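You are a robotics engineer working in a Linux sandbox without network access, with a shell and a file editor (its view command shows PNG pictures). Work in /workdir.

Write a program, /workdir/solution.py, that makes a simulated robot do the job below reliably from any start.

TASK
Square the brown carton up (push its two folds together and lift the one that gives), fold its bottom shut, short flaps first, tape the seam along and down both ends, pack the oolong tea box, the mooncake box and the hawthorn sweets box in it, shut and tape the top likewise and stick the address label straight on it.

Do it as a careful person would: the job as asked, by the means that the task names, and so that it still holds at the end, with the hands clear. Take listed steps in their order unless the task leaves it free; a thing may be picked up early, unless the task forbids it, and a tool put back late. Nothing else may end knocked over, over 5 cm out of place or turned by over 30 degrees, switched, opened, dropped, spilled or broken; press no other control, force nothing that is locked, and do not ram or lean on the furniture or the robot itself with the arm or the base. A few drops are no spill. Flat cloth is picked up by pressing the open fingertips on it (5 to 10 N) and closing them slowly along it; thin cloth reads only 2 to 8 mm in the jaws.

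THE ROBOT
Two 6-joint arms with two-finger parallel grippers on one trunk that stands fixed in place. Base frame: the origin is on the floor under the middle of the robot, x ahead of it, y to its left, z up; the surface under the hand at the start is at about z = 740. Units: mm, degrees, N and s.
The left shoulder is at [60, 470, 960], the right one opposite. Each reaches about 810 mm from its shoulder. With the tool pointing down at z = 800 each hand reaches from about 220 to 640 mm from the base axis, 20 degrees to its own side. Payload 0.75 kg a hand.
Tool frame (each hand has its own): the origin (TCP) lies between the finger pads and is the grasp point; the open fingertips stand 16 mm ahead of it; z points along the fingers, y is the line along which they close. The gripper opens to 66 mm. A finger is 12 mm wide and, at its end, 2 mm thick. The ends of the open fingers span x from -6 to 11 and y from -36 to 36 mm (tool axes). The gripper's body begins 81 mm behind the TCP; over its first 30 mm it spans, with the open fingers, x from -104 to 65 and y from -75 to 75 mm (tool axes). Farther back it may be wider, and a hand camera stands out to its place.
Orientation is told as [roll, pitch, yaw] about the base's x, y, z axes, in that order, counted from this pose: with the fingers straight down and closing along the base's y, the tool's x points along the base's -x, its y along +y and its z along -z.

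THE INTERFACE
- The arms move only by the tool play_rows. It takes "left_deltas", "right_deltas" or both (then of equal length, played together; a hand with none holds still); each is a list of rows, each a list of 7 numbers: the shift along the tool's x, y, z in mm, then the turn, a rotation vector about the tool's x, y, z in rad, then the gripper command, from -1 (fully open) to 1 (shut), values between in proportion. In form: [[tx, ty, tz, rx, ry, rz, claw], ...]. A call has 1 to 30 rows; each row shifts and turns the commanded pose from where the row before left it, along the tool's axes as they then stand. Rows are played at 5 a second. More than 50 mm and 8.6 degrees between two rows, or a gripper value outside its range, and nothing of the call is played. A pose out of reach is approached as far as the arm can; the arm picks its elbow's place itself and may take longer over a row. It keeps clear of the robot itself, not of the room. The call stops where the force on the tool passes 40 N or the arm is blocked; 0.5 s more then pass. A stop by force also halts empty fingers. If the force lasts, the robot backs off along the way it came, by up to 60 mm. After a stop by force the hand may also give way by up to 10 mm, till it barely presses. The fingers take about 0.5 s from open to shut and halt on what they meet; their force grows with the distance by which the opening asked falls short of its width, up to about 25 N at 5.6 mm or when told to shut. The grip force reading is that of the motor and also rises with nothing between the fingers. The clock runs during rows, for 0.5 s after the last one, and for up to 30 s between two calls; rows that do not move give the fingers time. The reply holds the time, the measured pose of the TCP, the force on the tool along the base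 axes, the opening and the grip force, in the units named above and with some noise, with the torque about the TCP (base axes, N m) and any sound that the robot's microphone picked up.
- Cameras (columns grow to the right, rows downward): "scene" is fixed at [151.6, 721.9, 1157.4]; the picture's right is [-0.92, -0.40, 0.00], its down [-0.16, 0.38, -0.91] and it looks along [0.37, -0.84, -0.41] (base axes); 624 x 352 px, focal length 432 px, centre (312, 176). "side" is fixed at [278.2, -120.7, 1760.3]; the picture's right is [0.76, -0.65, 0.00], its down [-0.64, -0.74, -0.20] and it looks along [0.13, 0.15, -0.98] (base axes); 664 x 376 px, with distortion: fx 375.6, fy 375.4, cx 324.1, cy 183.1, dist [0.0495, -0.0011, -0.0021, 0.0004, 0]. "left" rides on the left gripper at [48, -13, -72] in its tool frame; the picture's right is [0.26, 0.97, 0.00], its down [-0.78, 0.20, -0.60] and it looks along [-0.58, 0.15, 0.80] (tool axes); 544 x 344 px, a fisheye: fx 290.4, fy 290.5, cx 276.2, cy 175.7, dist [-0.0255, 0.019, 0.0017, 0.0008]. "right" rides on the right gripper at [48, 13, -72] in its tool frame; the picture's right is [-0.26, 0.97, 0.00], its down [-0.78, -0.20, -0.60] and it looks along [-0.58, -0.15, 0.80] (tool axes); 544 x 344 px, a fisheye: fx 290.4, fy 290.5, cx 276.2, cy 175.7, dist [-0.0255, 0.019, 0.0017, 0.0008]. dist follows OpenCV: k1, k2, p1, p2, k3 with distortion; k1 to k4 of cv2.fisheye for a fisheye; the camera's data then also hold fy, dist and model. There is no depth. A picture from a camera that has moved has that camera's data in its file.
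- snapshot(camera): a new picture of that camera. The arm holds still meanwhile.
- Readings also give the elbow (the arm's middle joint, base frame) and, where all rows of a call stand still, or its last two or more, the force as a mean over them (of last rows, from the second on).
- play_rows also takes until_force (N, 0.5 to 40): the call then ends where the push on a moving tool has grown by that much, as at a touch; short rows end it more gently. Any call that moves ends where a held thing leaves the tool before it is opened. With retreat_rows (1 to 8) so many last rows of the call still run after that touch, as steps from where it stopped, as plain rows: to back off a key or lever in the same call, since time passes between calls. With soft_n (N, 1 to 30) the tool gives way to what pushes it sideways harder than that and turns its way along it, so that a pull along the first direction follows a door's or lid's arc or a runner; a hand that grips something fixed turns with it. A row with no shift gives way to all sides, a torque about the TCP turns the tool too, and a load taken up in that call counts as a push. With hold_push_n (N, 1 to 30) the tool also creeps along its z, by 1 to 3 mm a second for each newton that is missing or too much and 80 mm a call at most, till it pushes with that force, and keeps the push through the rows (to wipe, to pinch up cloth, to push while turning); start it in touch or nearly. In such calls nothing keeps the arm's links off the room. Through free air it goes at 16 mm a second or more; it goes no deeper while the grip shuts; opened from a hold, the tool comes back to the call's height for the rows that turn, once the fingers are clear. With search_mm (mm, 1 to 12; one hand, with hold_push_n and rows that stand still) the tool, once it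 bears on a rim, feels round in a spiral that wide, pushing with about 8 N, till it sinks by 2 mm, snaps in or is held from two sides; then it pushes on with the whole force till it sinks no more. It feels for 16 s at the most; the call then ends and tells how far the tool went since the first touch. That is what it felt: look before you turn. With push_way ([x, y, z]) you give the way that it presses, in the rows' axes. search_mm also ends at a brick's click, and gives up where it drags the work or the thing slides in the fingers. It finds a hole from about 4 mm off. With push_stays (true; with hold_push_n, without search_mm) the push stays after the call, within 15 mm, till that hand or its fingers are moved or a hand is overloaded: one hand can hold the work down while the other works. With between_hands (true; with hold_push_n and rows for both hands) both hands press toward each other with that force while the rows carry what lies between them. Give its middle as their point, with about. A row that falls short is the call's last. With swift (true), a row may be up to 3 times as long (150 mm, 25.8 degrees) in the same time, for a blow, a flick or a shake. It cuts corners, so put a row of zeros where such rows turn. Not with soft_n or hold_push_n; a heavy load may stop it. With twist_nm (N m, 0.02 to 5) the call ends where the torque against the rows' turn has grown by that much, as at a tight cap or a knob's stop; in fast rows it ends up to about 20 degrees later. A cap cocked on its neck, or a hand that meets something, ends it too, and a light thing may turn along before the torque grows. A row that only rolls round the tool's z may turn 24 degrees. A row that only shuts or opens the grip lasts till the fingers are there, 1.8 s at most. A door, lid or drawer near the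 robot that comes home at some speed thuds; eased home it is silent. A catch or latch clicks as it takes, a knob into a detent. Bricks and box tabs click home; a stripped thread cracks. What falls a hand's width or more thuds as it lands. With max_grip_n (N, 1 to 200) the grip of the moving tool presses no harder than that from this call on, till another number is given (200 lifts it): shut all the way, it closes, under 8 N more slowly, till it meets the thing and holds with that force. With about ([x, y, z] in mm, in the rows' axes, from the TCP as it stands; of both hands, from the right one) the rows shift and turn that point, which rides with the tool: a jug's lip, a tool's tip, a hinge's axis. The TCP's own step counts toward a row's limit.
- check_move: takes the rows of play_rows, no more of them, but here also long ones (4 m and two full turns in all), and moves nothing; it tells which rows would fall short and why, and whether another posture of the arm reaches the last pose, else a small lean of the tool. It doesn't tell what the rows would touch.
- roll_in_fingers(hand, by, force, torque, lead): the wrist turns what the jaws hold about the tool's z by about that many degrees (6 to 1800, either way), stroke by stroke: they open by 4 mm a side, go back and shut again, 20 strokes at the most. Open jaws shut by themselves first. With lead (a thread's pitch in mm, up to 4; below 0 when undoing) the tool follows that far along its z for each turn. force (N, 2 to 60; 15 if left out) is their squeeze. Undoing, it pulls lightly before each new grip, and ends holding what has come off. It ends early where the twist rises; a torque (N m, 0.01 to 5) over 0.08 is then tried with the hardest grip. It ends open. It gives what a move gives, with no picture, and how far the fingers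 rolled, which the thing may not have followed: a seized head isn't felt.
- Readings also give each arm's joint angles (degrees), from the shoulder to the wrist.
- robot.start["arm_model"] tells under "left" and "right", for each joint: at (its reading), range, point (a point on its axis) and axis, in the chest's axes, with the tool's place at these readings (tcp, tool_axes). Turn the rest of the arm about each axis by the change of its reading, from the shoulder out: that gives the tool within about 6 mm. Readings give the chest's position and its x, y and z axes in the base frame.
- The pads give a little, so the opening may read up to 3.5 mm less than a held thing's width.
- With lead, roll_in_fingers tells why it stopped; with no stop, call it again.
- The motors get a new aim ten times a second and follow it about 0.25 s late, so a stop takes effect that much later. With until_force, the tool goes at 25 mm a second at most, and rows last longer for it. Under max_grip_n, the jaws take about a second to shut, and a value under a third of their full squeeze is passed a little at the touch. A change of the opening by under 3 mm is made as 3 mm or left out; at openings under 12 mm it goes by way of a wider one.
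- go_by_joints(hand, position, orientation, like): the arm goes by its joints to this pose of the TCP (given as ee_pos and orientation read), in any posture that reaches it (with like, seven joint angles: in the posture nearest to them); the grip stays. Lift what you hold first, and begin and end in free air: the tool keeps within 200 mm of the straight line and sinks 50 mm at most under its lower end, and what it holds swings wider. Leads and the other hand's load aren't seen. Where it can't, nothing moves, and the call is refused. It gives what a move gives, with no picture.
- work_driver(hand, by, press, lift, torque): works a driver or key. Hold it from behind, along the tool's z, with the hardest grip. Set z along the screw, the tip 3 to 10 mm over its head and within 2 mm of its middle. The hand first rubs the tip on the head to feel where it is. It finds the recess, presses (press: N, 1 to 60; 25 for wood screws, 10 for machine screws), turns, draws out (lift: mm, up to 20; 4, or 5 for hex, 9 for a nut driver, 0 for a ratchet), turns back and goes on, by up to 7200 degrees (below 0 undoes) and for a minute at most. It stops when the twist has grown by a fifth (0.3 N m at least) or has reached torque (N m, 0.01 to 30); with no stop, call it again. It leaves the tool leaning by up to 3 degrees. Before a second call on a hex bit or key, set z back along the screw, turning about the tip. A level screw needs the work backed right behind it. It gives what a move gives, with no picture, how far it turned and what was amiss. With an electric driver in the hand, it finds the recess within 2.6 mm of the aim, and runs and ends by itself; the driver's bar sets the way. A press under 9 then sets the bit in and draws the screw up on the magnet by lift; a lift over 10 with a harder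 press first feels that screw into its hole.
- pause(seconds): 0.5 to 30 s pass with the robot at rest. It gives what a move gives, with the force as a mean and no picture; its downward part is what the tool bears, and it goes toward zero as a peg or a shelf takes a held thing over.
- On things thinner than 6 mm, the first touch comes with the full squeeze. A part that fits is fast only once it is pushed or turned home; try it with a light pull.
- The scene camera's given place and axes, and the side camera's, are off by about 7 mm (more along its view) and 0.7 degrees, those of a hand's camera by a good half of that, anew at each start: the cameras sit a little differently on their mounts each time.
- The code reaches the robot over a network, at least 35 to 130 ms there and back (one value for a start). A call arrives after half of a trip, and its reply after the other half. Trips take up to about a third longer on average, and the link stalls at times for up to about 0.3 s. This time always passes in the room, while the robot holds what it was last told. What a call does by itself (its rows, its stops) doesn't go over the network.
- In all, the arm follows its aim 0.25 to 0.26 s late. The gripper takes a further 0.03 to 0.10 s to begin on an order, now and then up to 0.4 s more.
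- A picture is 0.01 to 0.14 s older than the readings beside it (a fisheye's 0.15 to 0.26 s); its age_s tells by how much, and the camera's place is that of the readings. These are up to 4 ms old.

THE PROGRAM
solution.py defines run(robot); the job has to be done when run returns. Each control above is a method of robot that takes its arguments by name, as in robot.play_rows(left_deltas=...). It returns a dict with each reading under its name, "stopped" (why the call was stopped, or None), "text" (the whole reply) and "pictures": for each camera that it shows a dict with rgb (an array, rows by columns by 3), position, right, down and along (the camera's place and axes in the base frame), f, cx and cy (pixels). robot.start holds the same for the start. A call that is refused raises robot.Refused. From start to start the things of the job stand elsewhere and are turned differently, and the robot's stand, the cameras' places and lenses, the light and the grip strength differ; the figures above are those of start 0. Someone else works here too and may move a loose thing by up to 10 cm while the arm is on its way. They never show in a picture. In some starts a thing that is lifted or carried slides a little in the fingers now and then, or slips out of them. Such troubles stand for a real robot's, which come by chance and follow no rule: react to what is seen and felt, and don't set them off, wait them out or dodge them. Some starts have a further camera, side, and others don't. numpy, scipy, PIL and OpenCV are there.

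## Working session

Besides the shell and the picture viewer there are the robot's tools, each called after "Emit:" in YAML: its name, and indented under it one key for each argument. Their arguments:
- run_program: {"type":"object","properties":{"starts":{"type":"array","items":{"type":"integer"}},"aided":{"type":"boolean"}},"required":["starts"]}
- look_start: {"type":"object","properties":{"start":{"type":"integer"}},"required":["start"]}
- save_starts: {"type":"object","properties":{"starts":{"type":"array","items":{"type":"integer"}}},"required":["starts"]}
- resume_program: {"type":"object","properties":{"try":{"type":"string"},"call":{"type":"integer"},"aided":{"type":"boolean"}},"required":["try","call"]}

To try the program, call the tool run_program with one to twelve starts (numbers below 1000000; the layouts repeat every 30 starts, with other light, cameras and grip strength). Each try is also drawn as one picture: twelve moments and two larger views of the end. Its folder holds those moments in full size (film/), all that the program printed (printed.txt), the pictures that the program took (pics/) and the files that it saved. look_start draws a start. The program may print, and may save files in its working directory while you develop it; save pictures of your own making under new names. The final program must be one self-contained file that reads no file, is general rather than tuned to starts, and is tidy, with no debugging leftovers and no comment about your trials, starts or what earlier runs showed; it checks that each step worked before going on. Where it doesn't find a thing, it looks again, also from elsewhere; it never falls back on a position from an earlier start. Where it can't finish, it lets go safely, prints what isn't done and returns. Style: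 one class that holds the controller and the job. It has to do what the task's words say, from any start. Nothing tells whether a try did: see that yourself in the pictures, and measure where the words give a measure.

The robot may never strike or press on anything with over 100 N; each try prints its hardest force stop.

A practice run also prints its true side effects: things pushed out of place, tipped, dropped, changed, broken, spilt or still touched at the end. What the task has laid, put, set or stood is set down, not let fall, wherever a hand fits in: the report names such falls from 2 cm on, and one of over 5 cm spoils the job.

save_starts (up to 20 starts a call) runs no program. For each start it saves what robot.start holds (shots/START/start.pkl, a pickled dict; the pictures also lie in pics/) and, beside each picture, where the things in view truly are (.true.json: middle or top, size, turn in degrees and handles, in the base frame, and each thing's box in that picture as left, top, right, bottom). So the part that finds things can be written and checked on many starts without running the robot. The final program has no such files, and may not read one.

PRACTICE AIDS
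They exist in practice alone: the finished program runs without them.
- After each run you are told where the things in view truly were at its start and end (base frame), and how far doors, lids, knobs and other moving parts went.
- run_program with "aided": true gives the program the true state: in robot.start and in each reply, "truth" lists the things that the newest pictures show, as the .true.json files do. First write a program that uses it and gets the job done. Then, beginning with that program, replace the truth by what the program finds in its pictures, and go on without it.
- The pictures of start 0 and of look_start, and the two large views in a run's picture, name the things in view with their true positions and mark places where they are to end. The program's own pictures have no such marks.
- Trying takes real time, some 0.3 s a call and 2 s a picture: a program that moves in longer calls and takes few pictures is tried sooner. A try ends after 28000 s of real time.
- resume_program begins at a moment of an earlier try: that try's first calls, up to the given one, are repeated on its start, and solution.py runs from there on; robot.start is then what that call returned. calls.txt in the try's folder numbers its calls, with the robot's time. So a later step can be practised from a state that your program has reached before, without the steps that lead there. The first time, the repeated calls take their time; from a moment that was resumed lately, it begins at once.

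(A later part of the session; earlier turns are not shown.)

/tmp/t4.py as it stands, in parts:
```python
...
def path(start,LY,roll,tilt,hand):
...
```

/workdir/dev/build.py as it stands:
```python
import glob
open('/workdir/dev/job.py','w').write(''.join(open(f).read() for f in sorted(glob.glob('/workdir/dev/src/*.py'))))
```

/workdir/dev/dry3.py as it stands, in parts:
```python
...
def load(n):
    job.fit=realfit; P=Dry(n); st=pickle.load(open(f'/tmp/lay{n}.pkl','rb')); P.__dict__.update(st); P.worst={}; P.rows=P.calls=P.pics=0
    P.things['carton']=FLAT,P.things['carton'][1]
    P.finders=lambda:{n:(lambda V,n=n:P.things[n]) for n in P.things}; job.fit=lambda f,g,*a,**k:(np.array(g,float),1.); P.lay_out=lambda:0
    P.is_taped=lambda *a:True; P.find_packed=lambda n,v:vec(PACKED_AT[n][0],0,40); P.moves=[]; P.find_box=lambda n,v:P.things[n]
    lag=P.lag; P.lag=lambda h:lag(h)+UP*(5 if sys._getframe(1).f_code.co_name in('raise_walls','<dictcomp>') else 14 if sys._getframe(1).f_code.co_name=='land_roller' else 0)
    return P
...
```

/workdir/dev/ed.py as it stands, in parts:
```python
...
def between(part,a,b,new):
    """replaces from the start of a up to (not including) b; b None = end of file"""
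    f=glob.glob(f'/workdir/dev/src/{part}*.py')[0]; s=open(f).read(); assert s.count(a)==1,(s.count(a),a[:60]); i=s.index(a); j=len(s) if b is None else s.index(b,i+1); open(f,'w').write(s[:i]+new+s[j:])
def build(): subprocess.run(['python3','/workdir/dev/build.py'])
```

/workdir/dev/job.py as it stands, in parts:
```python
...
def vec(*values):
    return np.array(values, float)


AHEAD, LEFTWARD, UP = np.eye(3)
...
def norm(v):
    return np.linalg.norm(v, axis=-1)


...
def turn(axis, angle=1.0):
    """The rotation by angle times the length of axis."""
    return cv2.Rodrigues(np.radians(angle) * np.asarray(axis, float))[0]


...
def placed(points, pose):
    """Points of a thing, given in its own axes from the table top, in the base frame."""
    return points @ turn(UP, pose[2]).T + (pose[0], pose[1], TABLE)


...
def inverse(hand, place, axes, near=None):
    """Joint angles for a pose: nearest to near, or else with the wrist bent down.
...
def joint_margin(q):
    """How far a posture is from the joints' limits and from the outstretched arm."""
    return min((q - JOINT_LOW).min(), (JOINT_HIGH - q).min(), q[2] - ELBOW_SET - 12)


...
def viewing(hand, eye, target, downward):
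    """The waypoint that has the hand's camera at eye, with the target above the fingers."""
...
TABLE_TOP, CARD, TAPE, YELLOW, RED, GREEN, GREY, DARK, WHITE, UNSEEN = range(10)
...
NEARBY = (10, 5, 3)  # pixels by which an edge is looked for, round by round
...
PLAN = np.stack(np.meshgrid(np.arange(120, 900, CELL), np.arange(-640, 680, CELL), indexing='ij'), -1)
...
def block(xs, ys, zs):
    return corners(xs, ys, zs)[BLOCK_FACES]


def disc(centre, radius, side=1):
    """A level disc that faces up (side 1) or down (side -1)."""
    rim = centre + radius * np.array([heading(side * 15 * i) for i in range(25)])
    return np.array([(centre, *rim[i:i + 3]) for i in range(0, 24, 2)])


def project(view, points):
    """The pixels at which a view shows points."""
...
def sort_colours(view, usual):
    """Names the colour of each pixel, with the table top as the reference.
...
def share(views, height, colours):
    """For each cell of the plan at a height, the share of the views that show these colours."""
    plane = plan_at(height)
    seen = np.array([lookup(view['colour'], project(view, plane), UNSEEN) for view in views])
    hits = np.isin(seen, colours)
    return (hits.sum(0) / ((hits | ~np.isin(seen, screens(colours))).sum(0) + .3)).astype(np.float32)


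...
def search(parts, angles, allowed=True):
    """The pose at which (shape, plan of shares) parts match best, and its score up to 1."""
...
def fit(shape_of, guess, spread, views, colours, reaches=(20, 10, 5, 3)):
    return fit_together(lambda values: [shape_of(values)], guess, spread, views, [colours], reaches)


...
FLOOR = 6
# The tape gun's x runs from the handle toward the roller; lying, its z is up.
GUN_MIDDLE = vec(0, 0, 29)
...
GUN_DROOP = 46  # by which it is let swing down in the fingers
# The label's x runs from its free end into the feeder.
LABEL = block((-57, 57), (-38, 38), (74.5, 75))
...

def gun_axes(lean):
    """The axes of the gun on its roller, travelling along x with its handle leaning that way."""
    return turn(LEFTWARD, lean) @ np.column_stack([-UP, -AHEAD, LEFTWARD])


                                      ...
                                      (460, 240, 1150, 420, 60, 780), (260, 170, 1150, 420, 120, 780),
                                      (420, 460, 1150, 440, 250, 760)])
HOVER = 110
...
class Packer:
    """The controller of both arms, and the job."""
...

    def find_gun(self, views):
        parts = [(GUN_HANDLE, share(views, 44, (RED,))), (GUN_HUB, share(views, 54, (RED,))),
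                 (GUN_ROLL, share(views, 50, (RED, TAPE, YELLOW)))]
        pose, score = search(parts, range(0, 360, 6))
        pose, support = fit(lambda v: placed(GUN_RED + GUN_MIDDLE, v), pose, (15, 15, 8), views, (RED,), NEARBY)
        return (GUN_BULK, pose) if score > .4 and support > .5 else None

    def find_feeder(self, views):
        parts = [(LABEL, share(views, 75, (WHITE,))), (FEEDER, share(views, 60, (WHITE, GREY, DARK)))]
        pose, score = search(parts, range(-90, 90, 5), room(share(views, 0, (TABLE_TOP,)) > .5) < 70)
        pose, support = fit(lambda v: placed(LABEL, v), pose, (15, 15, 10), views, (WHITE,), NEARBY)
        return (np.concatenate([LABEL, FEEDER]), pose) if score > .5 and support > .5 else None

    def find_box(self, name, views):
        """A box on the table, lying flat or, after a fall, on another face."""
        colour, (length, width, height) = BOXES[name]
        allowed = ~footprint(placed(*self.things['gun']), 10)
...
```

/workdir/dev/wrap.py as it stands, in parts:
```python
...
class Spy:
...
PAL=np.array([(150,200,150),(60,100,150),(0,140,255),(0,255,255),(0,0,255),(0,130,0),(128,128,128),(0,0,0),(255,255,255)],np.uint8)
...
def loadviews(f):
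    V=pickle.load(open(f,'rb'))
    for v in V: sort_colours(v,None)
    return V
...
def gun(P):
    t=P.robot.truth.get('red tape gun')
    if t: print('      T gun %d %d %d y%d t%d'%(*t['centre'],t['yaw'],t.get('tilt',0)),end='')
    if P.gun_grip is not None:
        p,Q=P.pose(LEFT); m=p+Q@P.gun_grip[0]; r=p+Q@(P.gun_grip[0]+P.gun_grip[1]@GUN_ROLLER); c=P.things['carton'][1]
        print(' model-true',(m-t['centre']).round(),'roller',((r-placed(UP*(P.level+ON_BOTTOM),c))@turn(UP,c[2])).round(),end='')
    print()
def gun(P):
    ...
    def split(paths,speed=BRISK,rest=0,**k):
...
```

View /workdir/v/a.png

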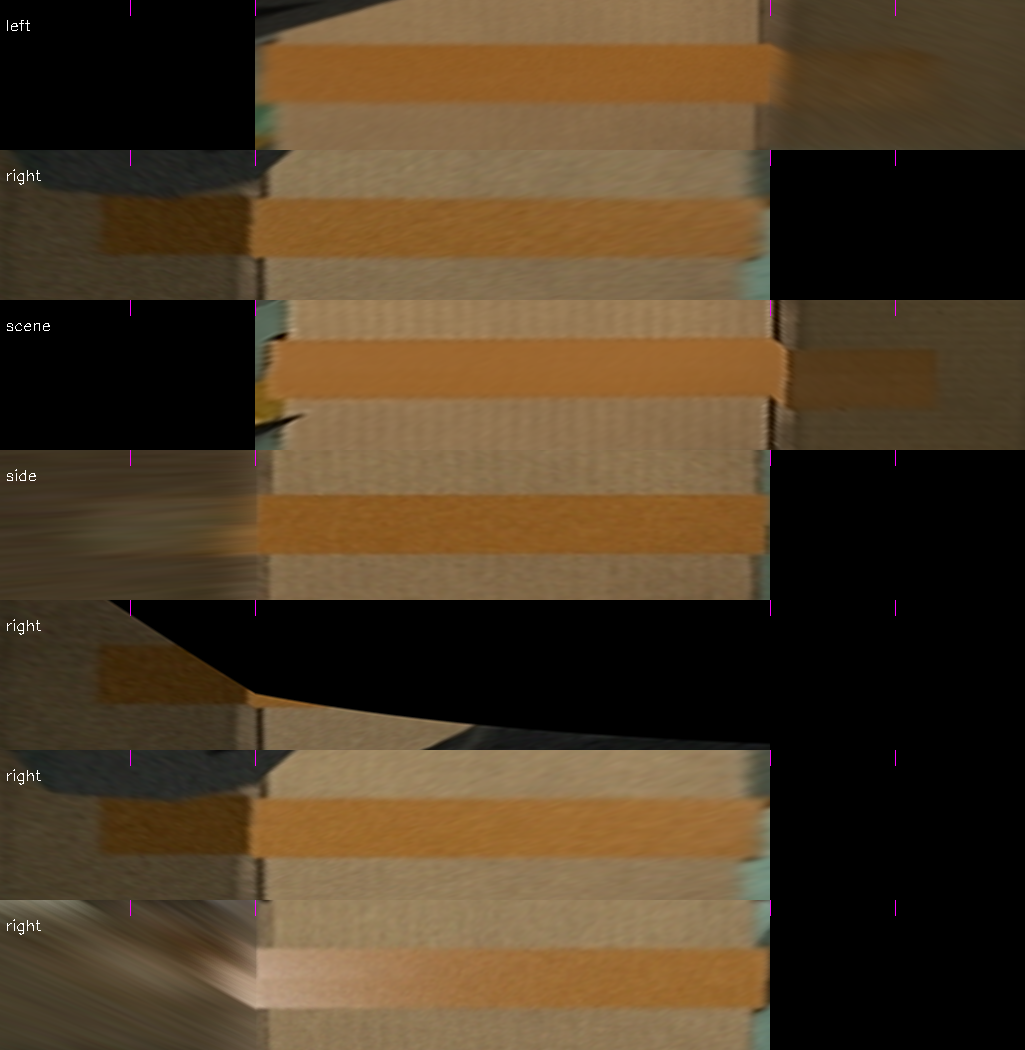

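```bash
cd /workdir; ls runs/106_start7/pics | grep png | sed -n '20,70p' | tr '\n' ' '; cat >> dev/wrap.py <<'E'
def picviews(folder,first,last):
    """views from a try's pics, with the cameras as told"""
    import json; V=[]
    for f in sorted(glob.glob(folder+'/pics/*.png')):
        n,cam=os.path.basename(f)[:-4].split('_')
        if first<=int(n)<=last:
            v=json.load(open(f[:-4]+'.json')); v.update(rgb=cv2.imread(f)[...,::-1].copy(),camera=cam,eye=vec(*v['position']),axes=np.column_stack([v['right'],v['down'],v['along']])); sort_colours(v,None); V.append(v)
    return V
E
python3 - <<'E'
import sys,glob; sys.path.insert(0,'dev')
from wrap import *
rows=[]
for run,V,c in (('106_start7',picviews('runs/106_start7',75,125),(342,485)),('105_start7',[v for n in (194,199,204,209,214) for v in loadviews(f'runs/105_start7/views{n}.pkl')],(376,418))):
    V=[v for v in V if v['camera']=='left'][:5]+[v for v in V if v['camera']=='side'][:1]
    ims=[]
    for v in V[:6]:
        px=project(v,vec(*c,770)); k=230/ (v['f']*380/norm(v['eye']-vec(*c,770))); M=np.array([[k,0,115-k*px[0]],[0,k,115-k*px[1]]])
        ims.append(np.vstack([cv2.warpAffine(s,M,(230,230)) for s in (v['rgb'][...,::-1],PAL[v['colour']])]))
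    ims+=[ims[0]*0]*(6-len(ims)); rows.append(np.hstack(ims))
cv2.imwrite('v/b.png',np.vstack(rows))
E
```

```text
111_side.png 123_left.png 124_scene.png 125_side.png 127_left.png 128_scene.png 129_side.png 131_left.png 132_scene.png 133_side.png 135_left.png 136_scene.png 137_side.png 139_left.png 140_scene.png 141_side.png 153_left.png 154_scene.png 155_side.png 157_left.png 158_scene.png 159_side.png 161_left.png 162_scene.png 163_side.png 165_left.png 166_scene.png 167_side.png 169_left.png 170_scene.png 171_side.png 
```

View /workdir/v/b.png

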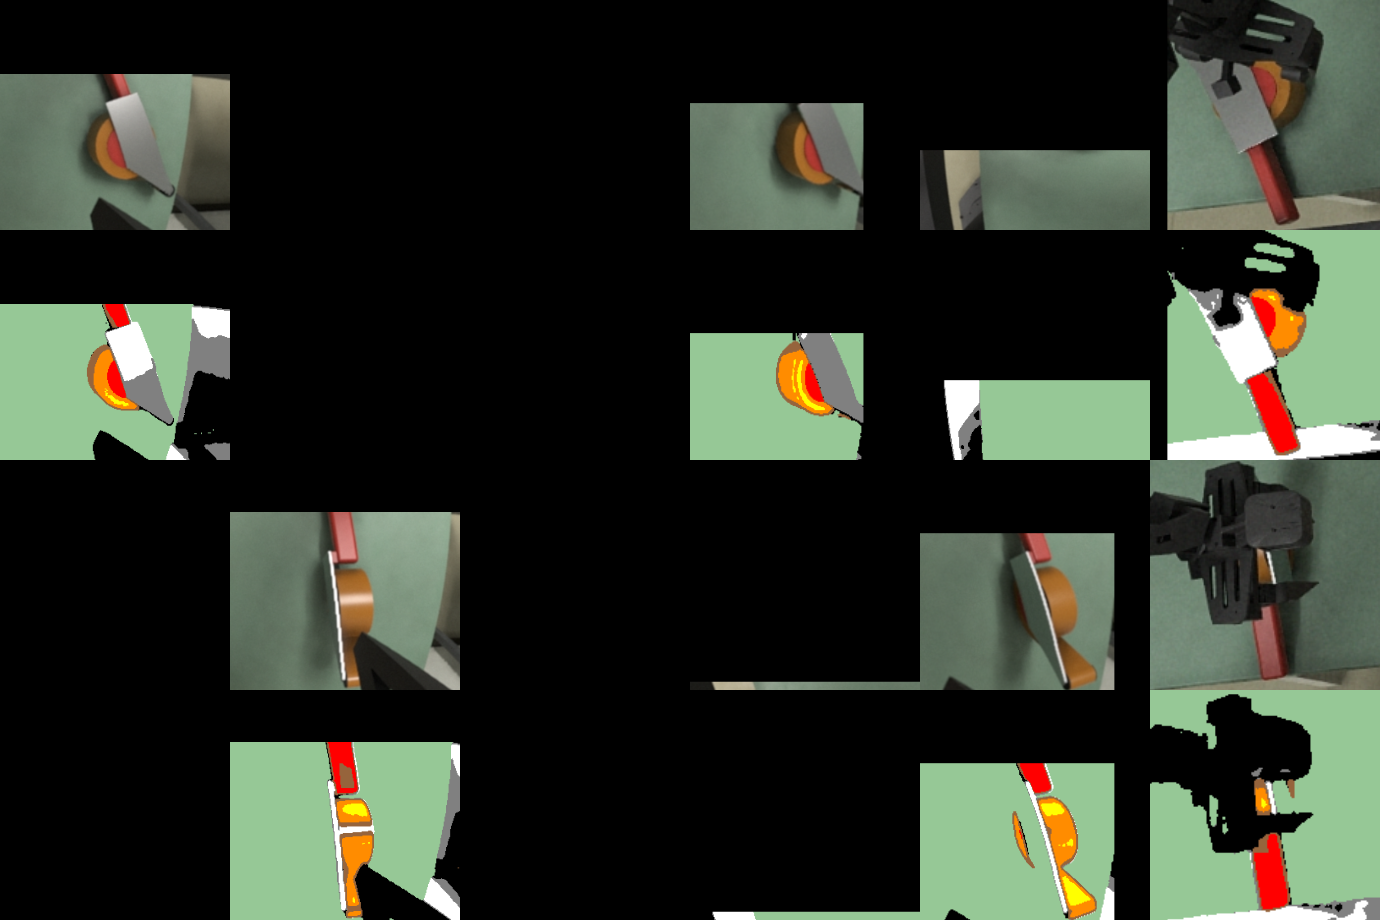

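```bash
cd /workdir; cp -r dev/src dev/src_105; cat dev/dry3.py | head -120; cat dev/ed.py; python3 - <<'E'
import sys; sys.path.insert(0,'dev')
from job import *
np.set_printoptions(precision=0,suppress=True)
for p in [(330,420,1140,340,420,740),(360,400,1120,330,440,740),(300,400,1120,310,430,740),(270,330,1120,330,440,740),(300,300,1120,320,450,740),(340,560,1120,340,420,740),(260,420,1130,340,430,740),(330,250,1120,330,440,740)]:
    w=viewing(LEFT,vec(*p[:3]),vec(*p[3:]),UP); q=inverse(LEFT,w['place'],w['axes']); print(p,w['place'],w['axes'][:,2].round(2)*100,q,joint_margin(q))
E
```

```text
"""dry run of the later steps"""
import sys; sys.path.insert(0,'/workdir/dev')
from dry2 import *
def load(n):
    job.fit=realfit; P=Dry(n); st=pickle.load(open(f'/tmp/lay{n}.pkl','rb')); P.__dict__.update(st); P.worst={}; P.rows=P.calls=P.pics=0
    P.things['carton']=FLAT,P.things['carton'][1]
    P.finders=lambda:{n:(lambda V,n=n:P.things[n]) for n in P.things}; job.fit=lambda f,g,*a,**k:(np.array(g,float),1.); P.lay_out=lambda:0
    P.is_taped=lambda *a:True; P.find_packed=lambda n,v:vec(PACKED_AT[n][0],0,40); P.moves=[]; P.find_box=lambda n,v:P.things[n]
    lag=P.lag; P.lag=lambda h:lag(h)+UP*(5 if sys._getframe(1).f_code.co_name in('raise_walls','<dictcomp>') else 14 if sys._getframe(1).f_code.co_name=='land_roller' else 0)
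    return P
if __name__=='__main__':
  for n in map(int,sys.argv[2:] or range(30)):
    P=load(n)
    for name,f,c in P.steps()[1:int(sys.argv[1])]:
        try: f(); c()
        except RuntimeError as e: print('FAIL',n,name,e,[x.lineno for x in traceback.extract_tb(sys.exc_info()[2])][1:-2]); break
        if len(sys.argv)==3 or any(v[0]<{'arms':20,'joint':3,'q6':7,'room':8}[k] for k,v in P.worst.items()): report(P,'%d %s'%(n,name[:12]))
        P.worst={}
"""usage: from ed import rep; rep('50', old, new)"""
import glob,subprocess
def rep(part,old,new):
    f=glob.glob(f'/workdir/dev/src/{part}*.py')[0]; s=open(f).read(); assert s.count(old)==1,(s.count(old),old[:60]); open(f,'w').write(s.replace(old,new))
def between(part,a,b,new):
    """replaces from the start of a up to (not including) b; b None = end of file"""
    f=glob.glob(f'/workdir/dev/src/{part}*.py')[0]; s=open(f).read(); assert s.count(a)==1,(s.count(a),a[:60]); i=s.index(a); j=len(s) if b is None else s.index(b,i+1); open(f,'w').write(s[:i]+new+s[j:])
def build(): subprocess.run(['python3','/workdir/dev/build.py'])
(330, 420, 1140, 340, 420, 740) [ 348.  420. 1054.] [-39.   0. -92.] [  8.   2.  92.   3. 109.  -7.] 16.887942702210182
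(360, 400, 1120, 330, 440, 740) [ 344.  421. 1037.] [ 18. -23. -96.] [  0. -21. 117.  14.  73. 110.] 52.5580905757368
(300, 400, 1120, 310, 430, 740) [ 307.  421. 1035.] [-11. -32. -94.] [ -3. -17. 114.  18.  90.  52.] 36.259906007798435
(270, 330, 1120, 330, 440, 740) [ 290.  367. 1043.] [ -5. -10. -99.] [ 19. -20. 114.   6.  87.  65.] 38.9539651751093
(300, 300, 1120, 320, 450, 740) [ 306.  346. 1046.] [  -1.   -5. -100.] [ 25. -16. 110.   3.  85.  92.] 40.51647504824085
(340, 560, 1120, 340, 420, 740) [ 340.  516. 1044.] [   0.    7. -100.] [  -6.  -15.  109.   -4.   85. -111.] 40.56775354573155
(260, 420, 1130, 340, 430, 740) [ 292.  424. 1049.] [-22.  -3. -98.] [  8. -15. 109.   3.  98.   1.] 27.75358801191372
(330, 250, 1120, 330, 440, 740) [ 330.  302. 1050.] [  -0.    4. -100.] [ 33.  -7. 100.  -2.  88. 108.] 37.825708117247615
```

```bash
cd /workdir; python3 - <<'E'
import sys; sys.path.insert(0,'dev'); from ed import *
between('20',"# The tape gun's x runs","# The label's x",'''# The tape gun's x runs from the handle toward the roller, and its z away from its side plate.
GUN_HANDLE = block((-153, -27), (-29, -9), (-17, 17))
GUN_HUB, GUN_ROLL = disc(vec(35.5, 8, 25), 37), disc(vec(35.5, 8, 24), 55)
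GUN_BULK = np.concatenate([GUN_HANDLE, GUN_ROLL, block((80, 154), (-63, -5), (-29, 29))])
GUN_ROLLER, ROLLER_RADIUS = vec(141.5, -50.5, 0), 10
GUN_HOLD, GUN_TAIL, GUN_PIVOT, HANDLE_WIDTH = vec(-50, -19, -7), vec(-132, -19, 0), vec(-46, -19, -13), 23
GUN_DROOP = 46  # by which it is let swing down in the fingers
# The ways in which it can lie: its roll, its pitch and the height of its middle.
ON_PLATE, PLATE_UP, ON_BACK, ON_BELLY = GUN_LIES = (0, 0, 29), (180, 3, 25), (-90, 22, 49), (90, 6, 45)
''')
rep('20','''def gun_axes(lean):''','''def lying_gun(points, lie):
    roll, pitch, height = lie
    return points @ (turn(LEFTWARD, -pitch) @ turn(AHEAD, roll)).T + UP * height


def gun_parts(lie):
    """What shows from above of a gun that lies so: its red parts, and its roll of tape."""
    if lie == ON_PLATE:
        parts = GUN_HANDLE, GUN_HUB, GUN_ROLL
    elif lie == PLATE_UP:
        parts = GUN_HANDLE - (0, 0, 0), GUN_HUB[:6, ::-1] * (1, 1, -1), GUN_ROLL[:6, ::-1] * (1, 1, -1)
    else:
        parts = GUN_HANDLE, block((-15, 86), (-32, 48), (-24, 24))
    *red, roll = (lying_gun(part, lie) for part in parts)
    return red, roll


def gun_axes(lean):'''.replace(' - (0, 0, 0)',''))
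rep('30',"(420, 460, 1150, 440, 250, 760)])","(420, 460, 1150, 440, 250, 760), (270, 330, 1120, 330, 440, 740)])")
between('40',"    def find_gun(self, views):","    def find_feeder",'''    def find_gun(self, views):
        """The tape gun. The three values of its pose are followed by those of the way it lies."""
        found = []
        for lie in GUN_LIES:
            red, roll = gun_parts(lie)
            parts = [(part, share(views, part[..., 2].max(0).mean() - 3, (RED, TAPE, YELLOW) if part is roll else (RED,)))
                     for part in (*red, roll)]
            pose, score = search(parts, range(0, 360, 6), PLAN[..., 1] > 0)
            pose, support = fit(lambda v: placed(np.concatenate(red), v), pose, (15, 15, 8), views, (RED,), NEARBY)
            if score > .4 and support > .5:
                found.append((score + support, lying_gun(GUN_BULK, lie), vec(*pose, *lie)))
                if lie == ON_PLATE and score + support > 1.35:
                    break
        return max(found, key=lambda entry: entry[0])[1:] if found else None

''')
build()
E
cat > /tmp/t.py <<'E'
import sys,glob,time; sys.path.insert(0,'/workdir/dev')
from wrap import *
rs,rf=job.search,job.fit
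def s(*a):
    r=rs(*a); print('%.2f'%r[1],end='/'); return r
def f(*a):
    r=rf(*a); print('%.2f %d %d %d'%(r[1],*r[0]),end=' | '); return r
job.search,job.fit=s,f
def t(tag,V):
    t0=time.time(); print(tag,end=' '); r=Packer.find_gun(None,V); print('=>',None if r is None else r[1].round(),'%.1fs'%(time.time()-t0))
for a in range(123,140,4): t('P2',picviews('runs/106_start7',a,a+2))
for n in (194,199,204,209,214): t('P3',loadviews(f'runs/105_start7/views{n}.pkl'))
t('P1',loadviews('runs/105_start7/views131.pkl')); t('P1',loadviews('runs/107_start25/views170.pkl'))
E
python3 /tmp/t.py
```

```text
P2 0.29/0.26 344 489 5 | 0.54/0.53 341 492 23 | 0.33/0.38 341 474 5 | 0.32/0.40 336 496 374 | => [342. 493.  24. 180.   3.  25.] 1.6s
P2 0.22/0.36 312 518 24 | 0.32/0.43 194 461 23 | 0.25/0.57 173 412 213 | 0.26/0.37 182 424 219 | => None 1.6s
P2 0.26/0.25 338 488 5 | 0.52/0.52 339 493 24 | 0.30/0.34 342 486 14 | 0.30/0.41 337 504 381 | => [340. 493.  24. 180.   3.  25.] 1.6s
P2 0.27/0.18 366 451 348 | 0.50/0.51 349 494 22 | 0.25/0.59 174 414 212 | 0.32/0.15 376 473 210 | => [350. 494.  23. 180.   3.  25.] 1.6s
P2 0.27/0.27 338 488 4 | 0.52/0.55 341 493 24 | 0.28/0.38 342 485 13 | 0.29/0.43 338 503 380 | => [341. 494.  24. 180.   3.  25.] 1.6s
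P3 0.27/0.30 284 405 211 | 0.36/0.33 323 388 200 | 0.33/0.85 379 416 3 | 0.33/0.42 220 379 224 | => None 1.7s
P3 0.32/0.48 374 448 10 | 0.40/0.23 344 392 192 | 0.54/0.78 379 412 1 | 0.54/0.89 378 427 7 | => [378. 428.   8.  90.   6.  45.] 1.6s
P3 0.28/0.27 285 403 209 | 0.36/0.38 266 400 48 | 0.31/0.00 368 52 48 | 0.33/0.42 219 378 225 | => None 1.6s
P3 0.28/0.12 324 392 179 | 0.41/0.26 355 390 190 | 0.42/0.80 379 413 2 | 0.47/0.67 378 430 8 | => [380. 413.   2. -90.  22.  49.] 1.6s
P3 0.31/0.49 373 453 13 | 0.37/0.33 240 419 10 | 0.51/0.77 379 411 0 | 0.49/0.62 376 439 12 | => [380. 411.   1. -90.  22.  49.] 1.8s
P1 0.75/0.69 437 355 12 | => [437. 355.  13.   0.   0.  29.] 0.7s
P1 0.73/0.86 425 396 14 | => [425. 396.  15.   0.   0.  29.] 0.7s
```

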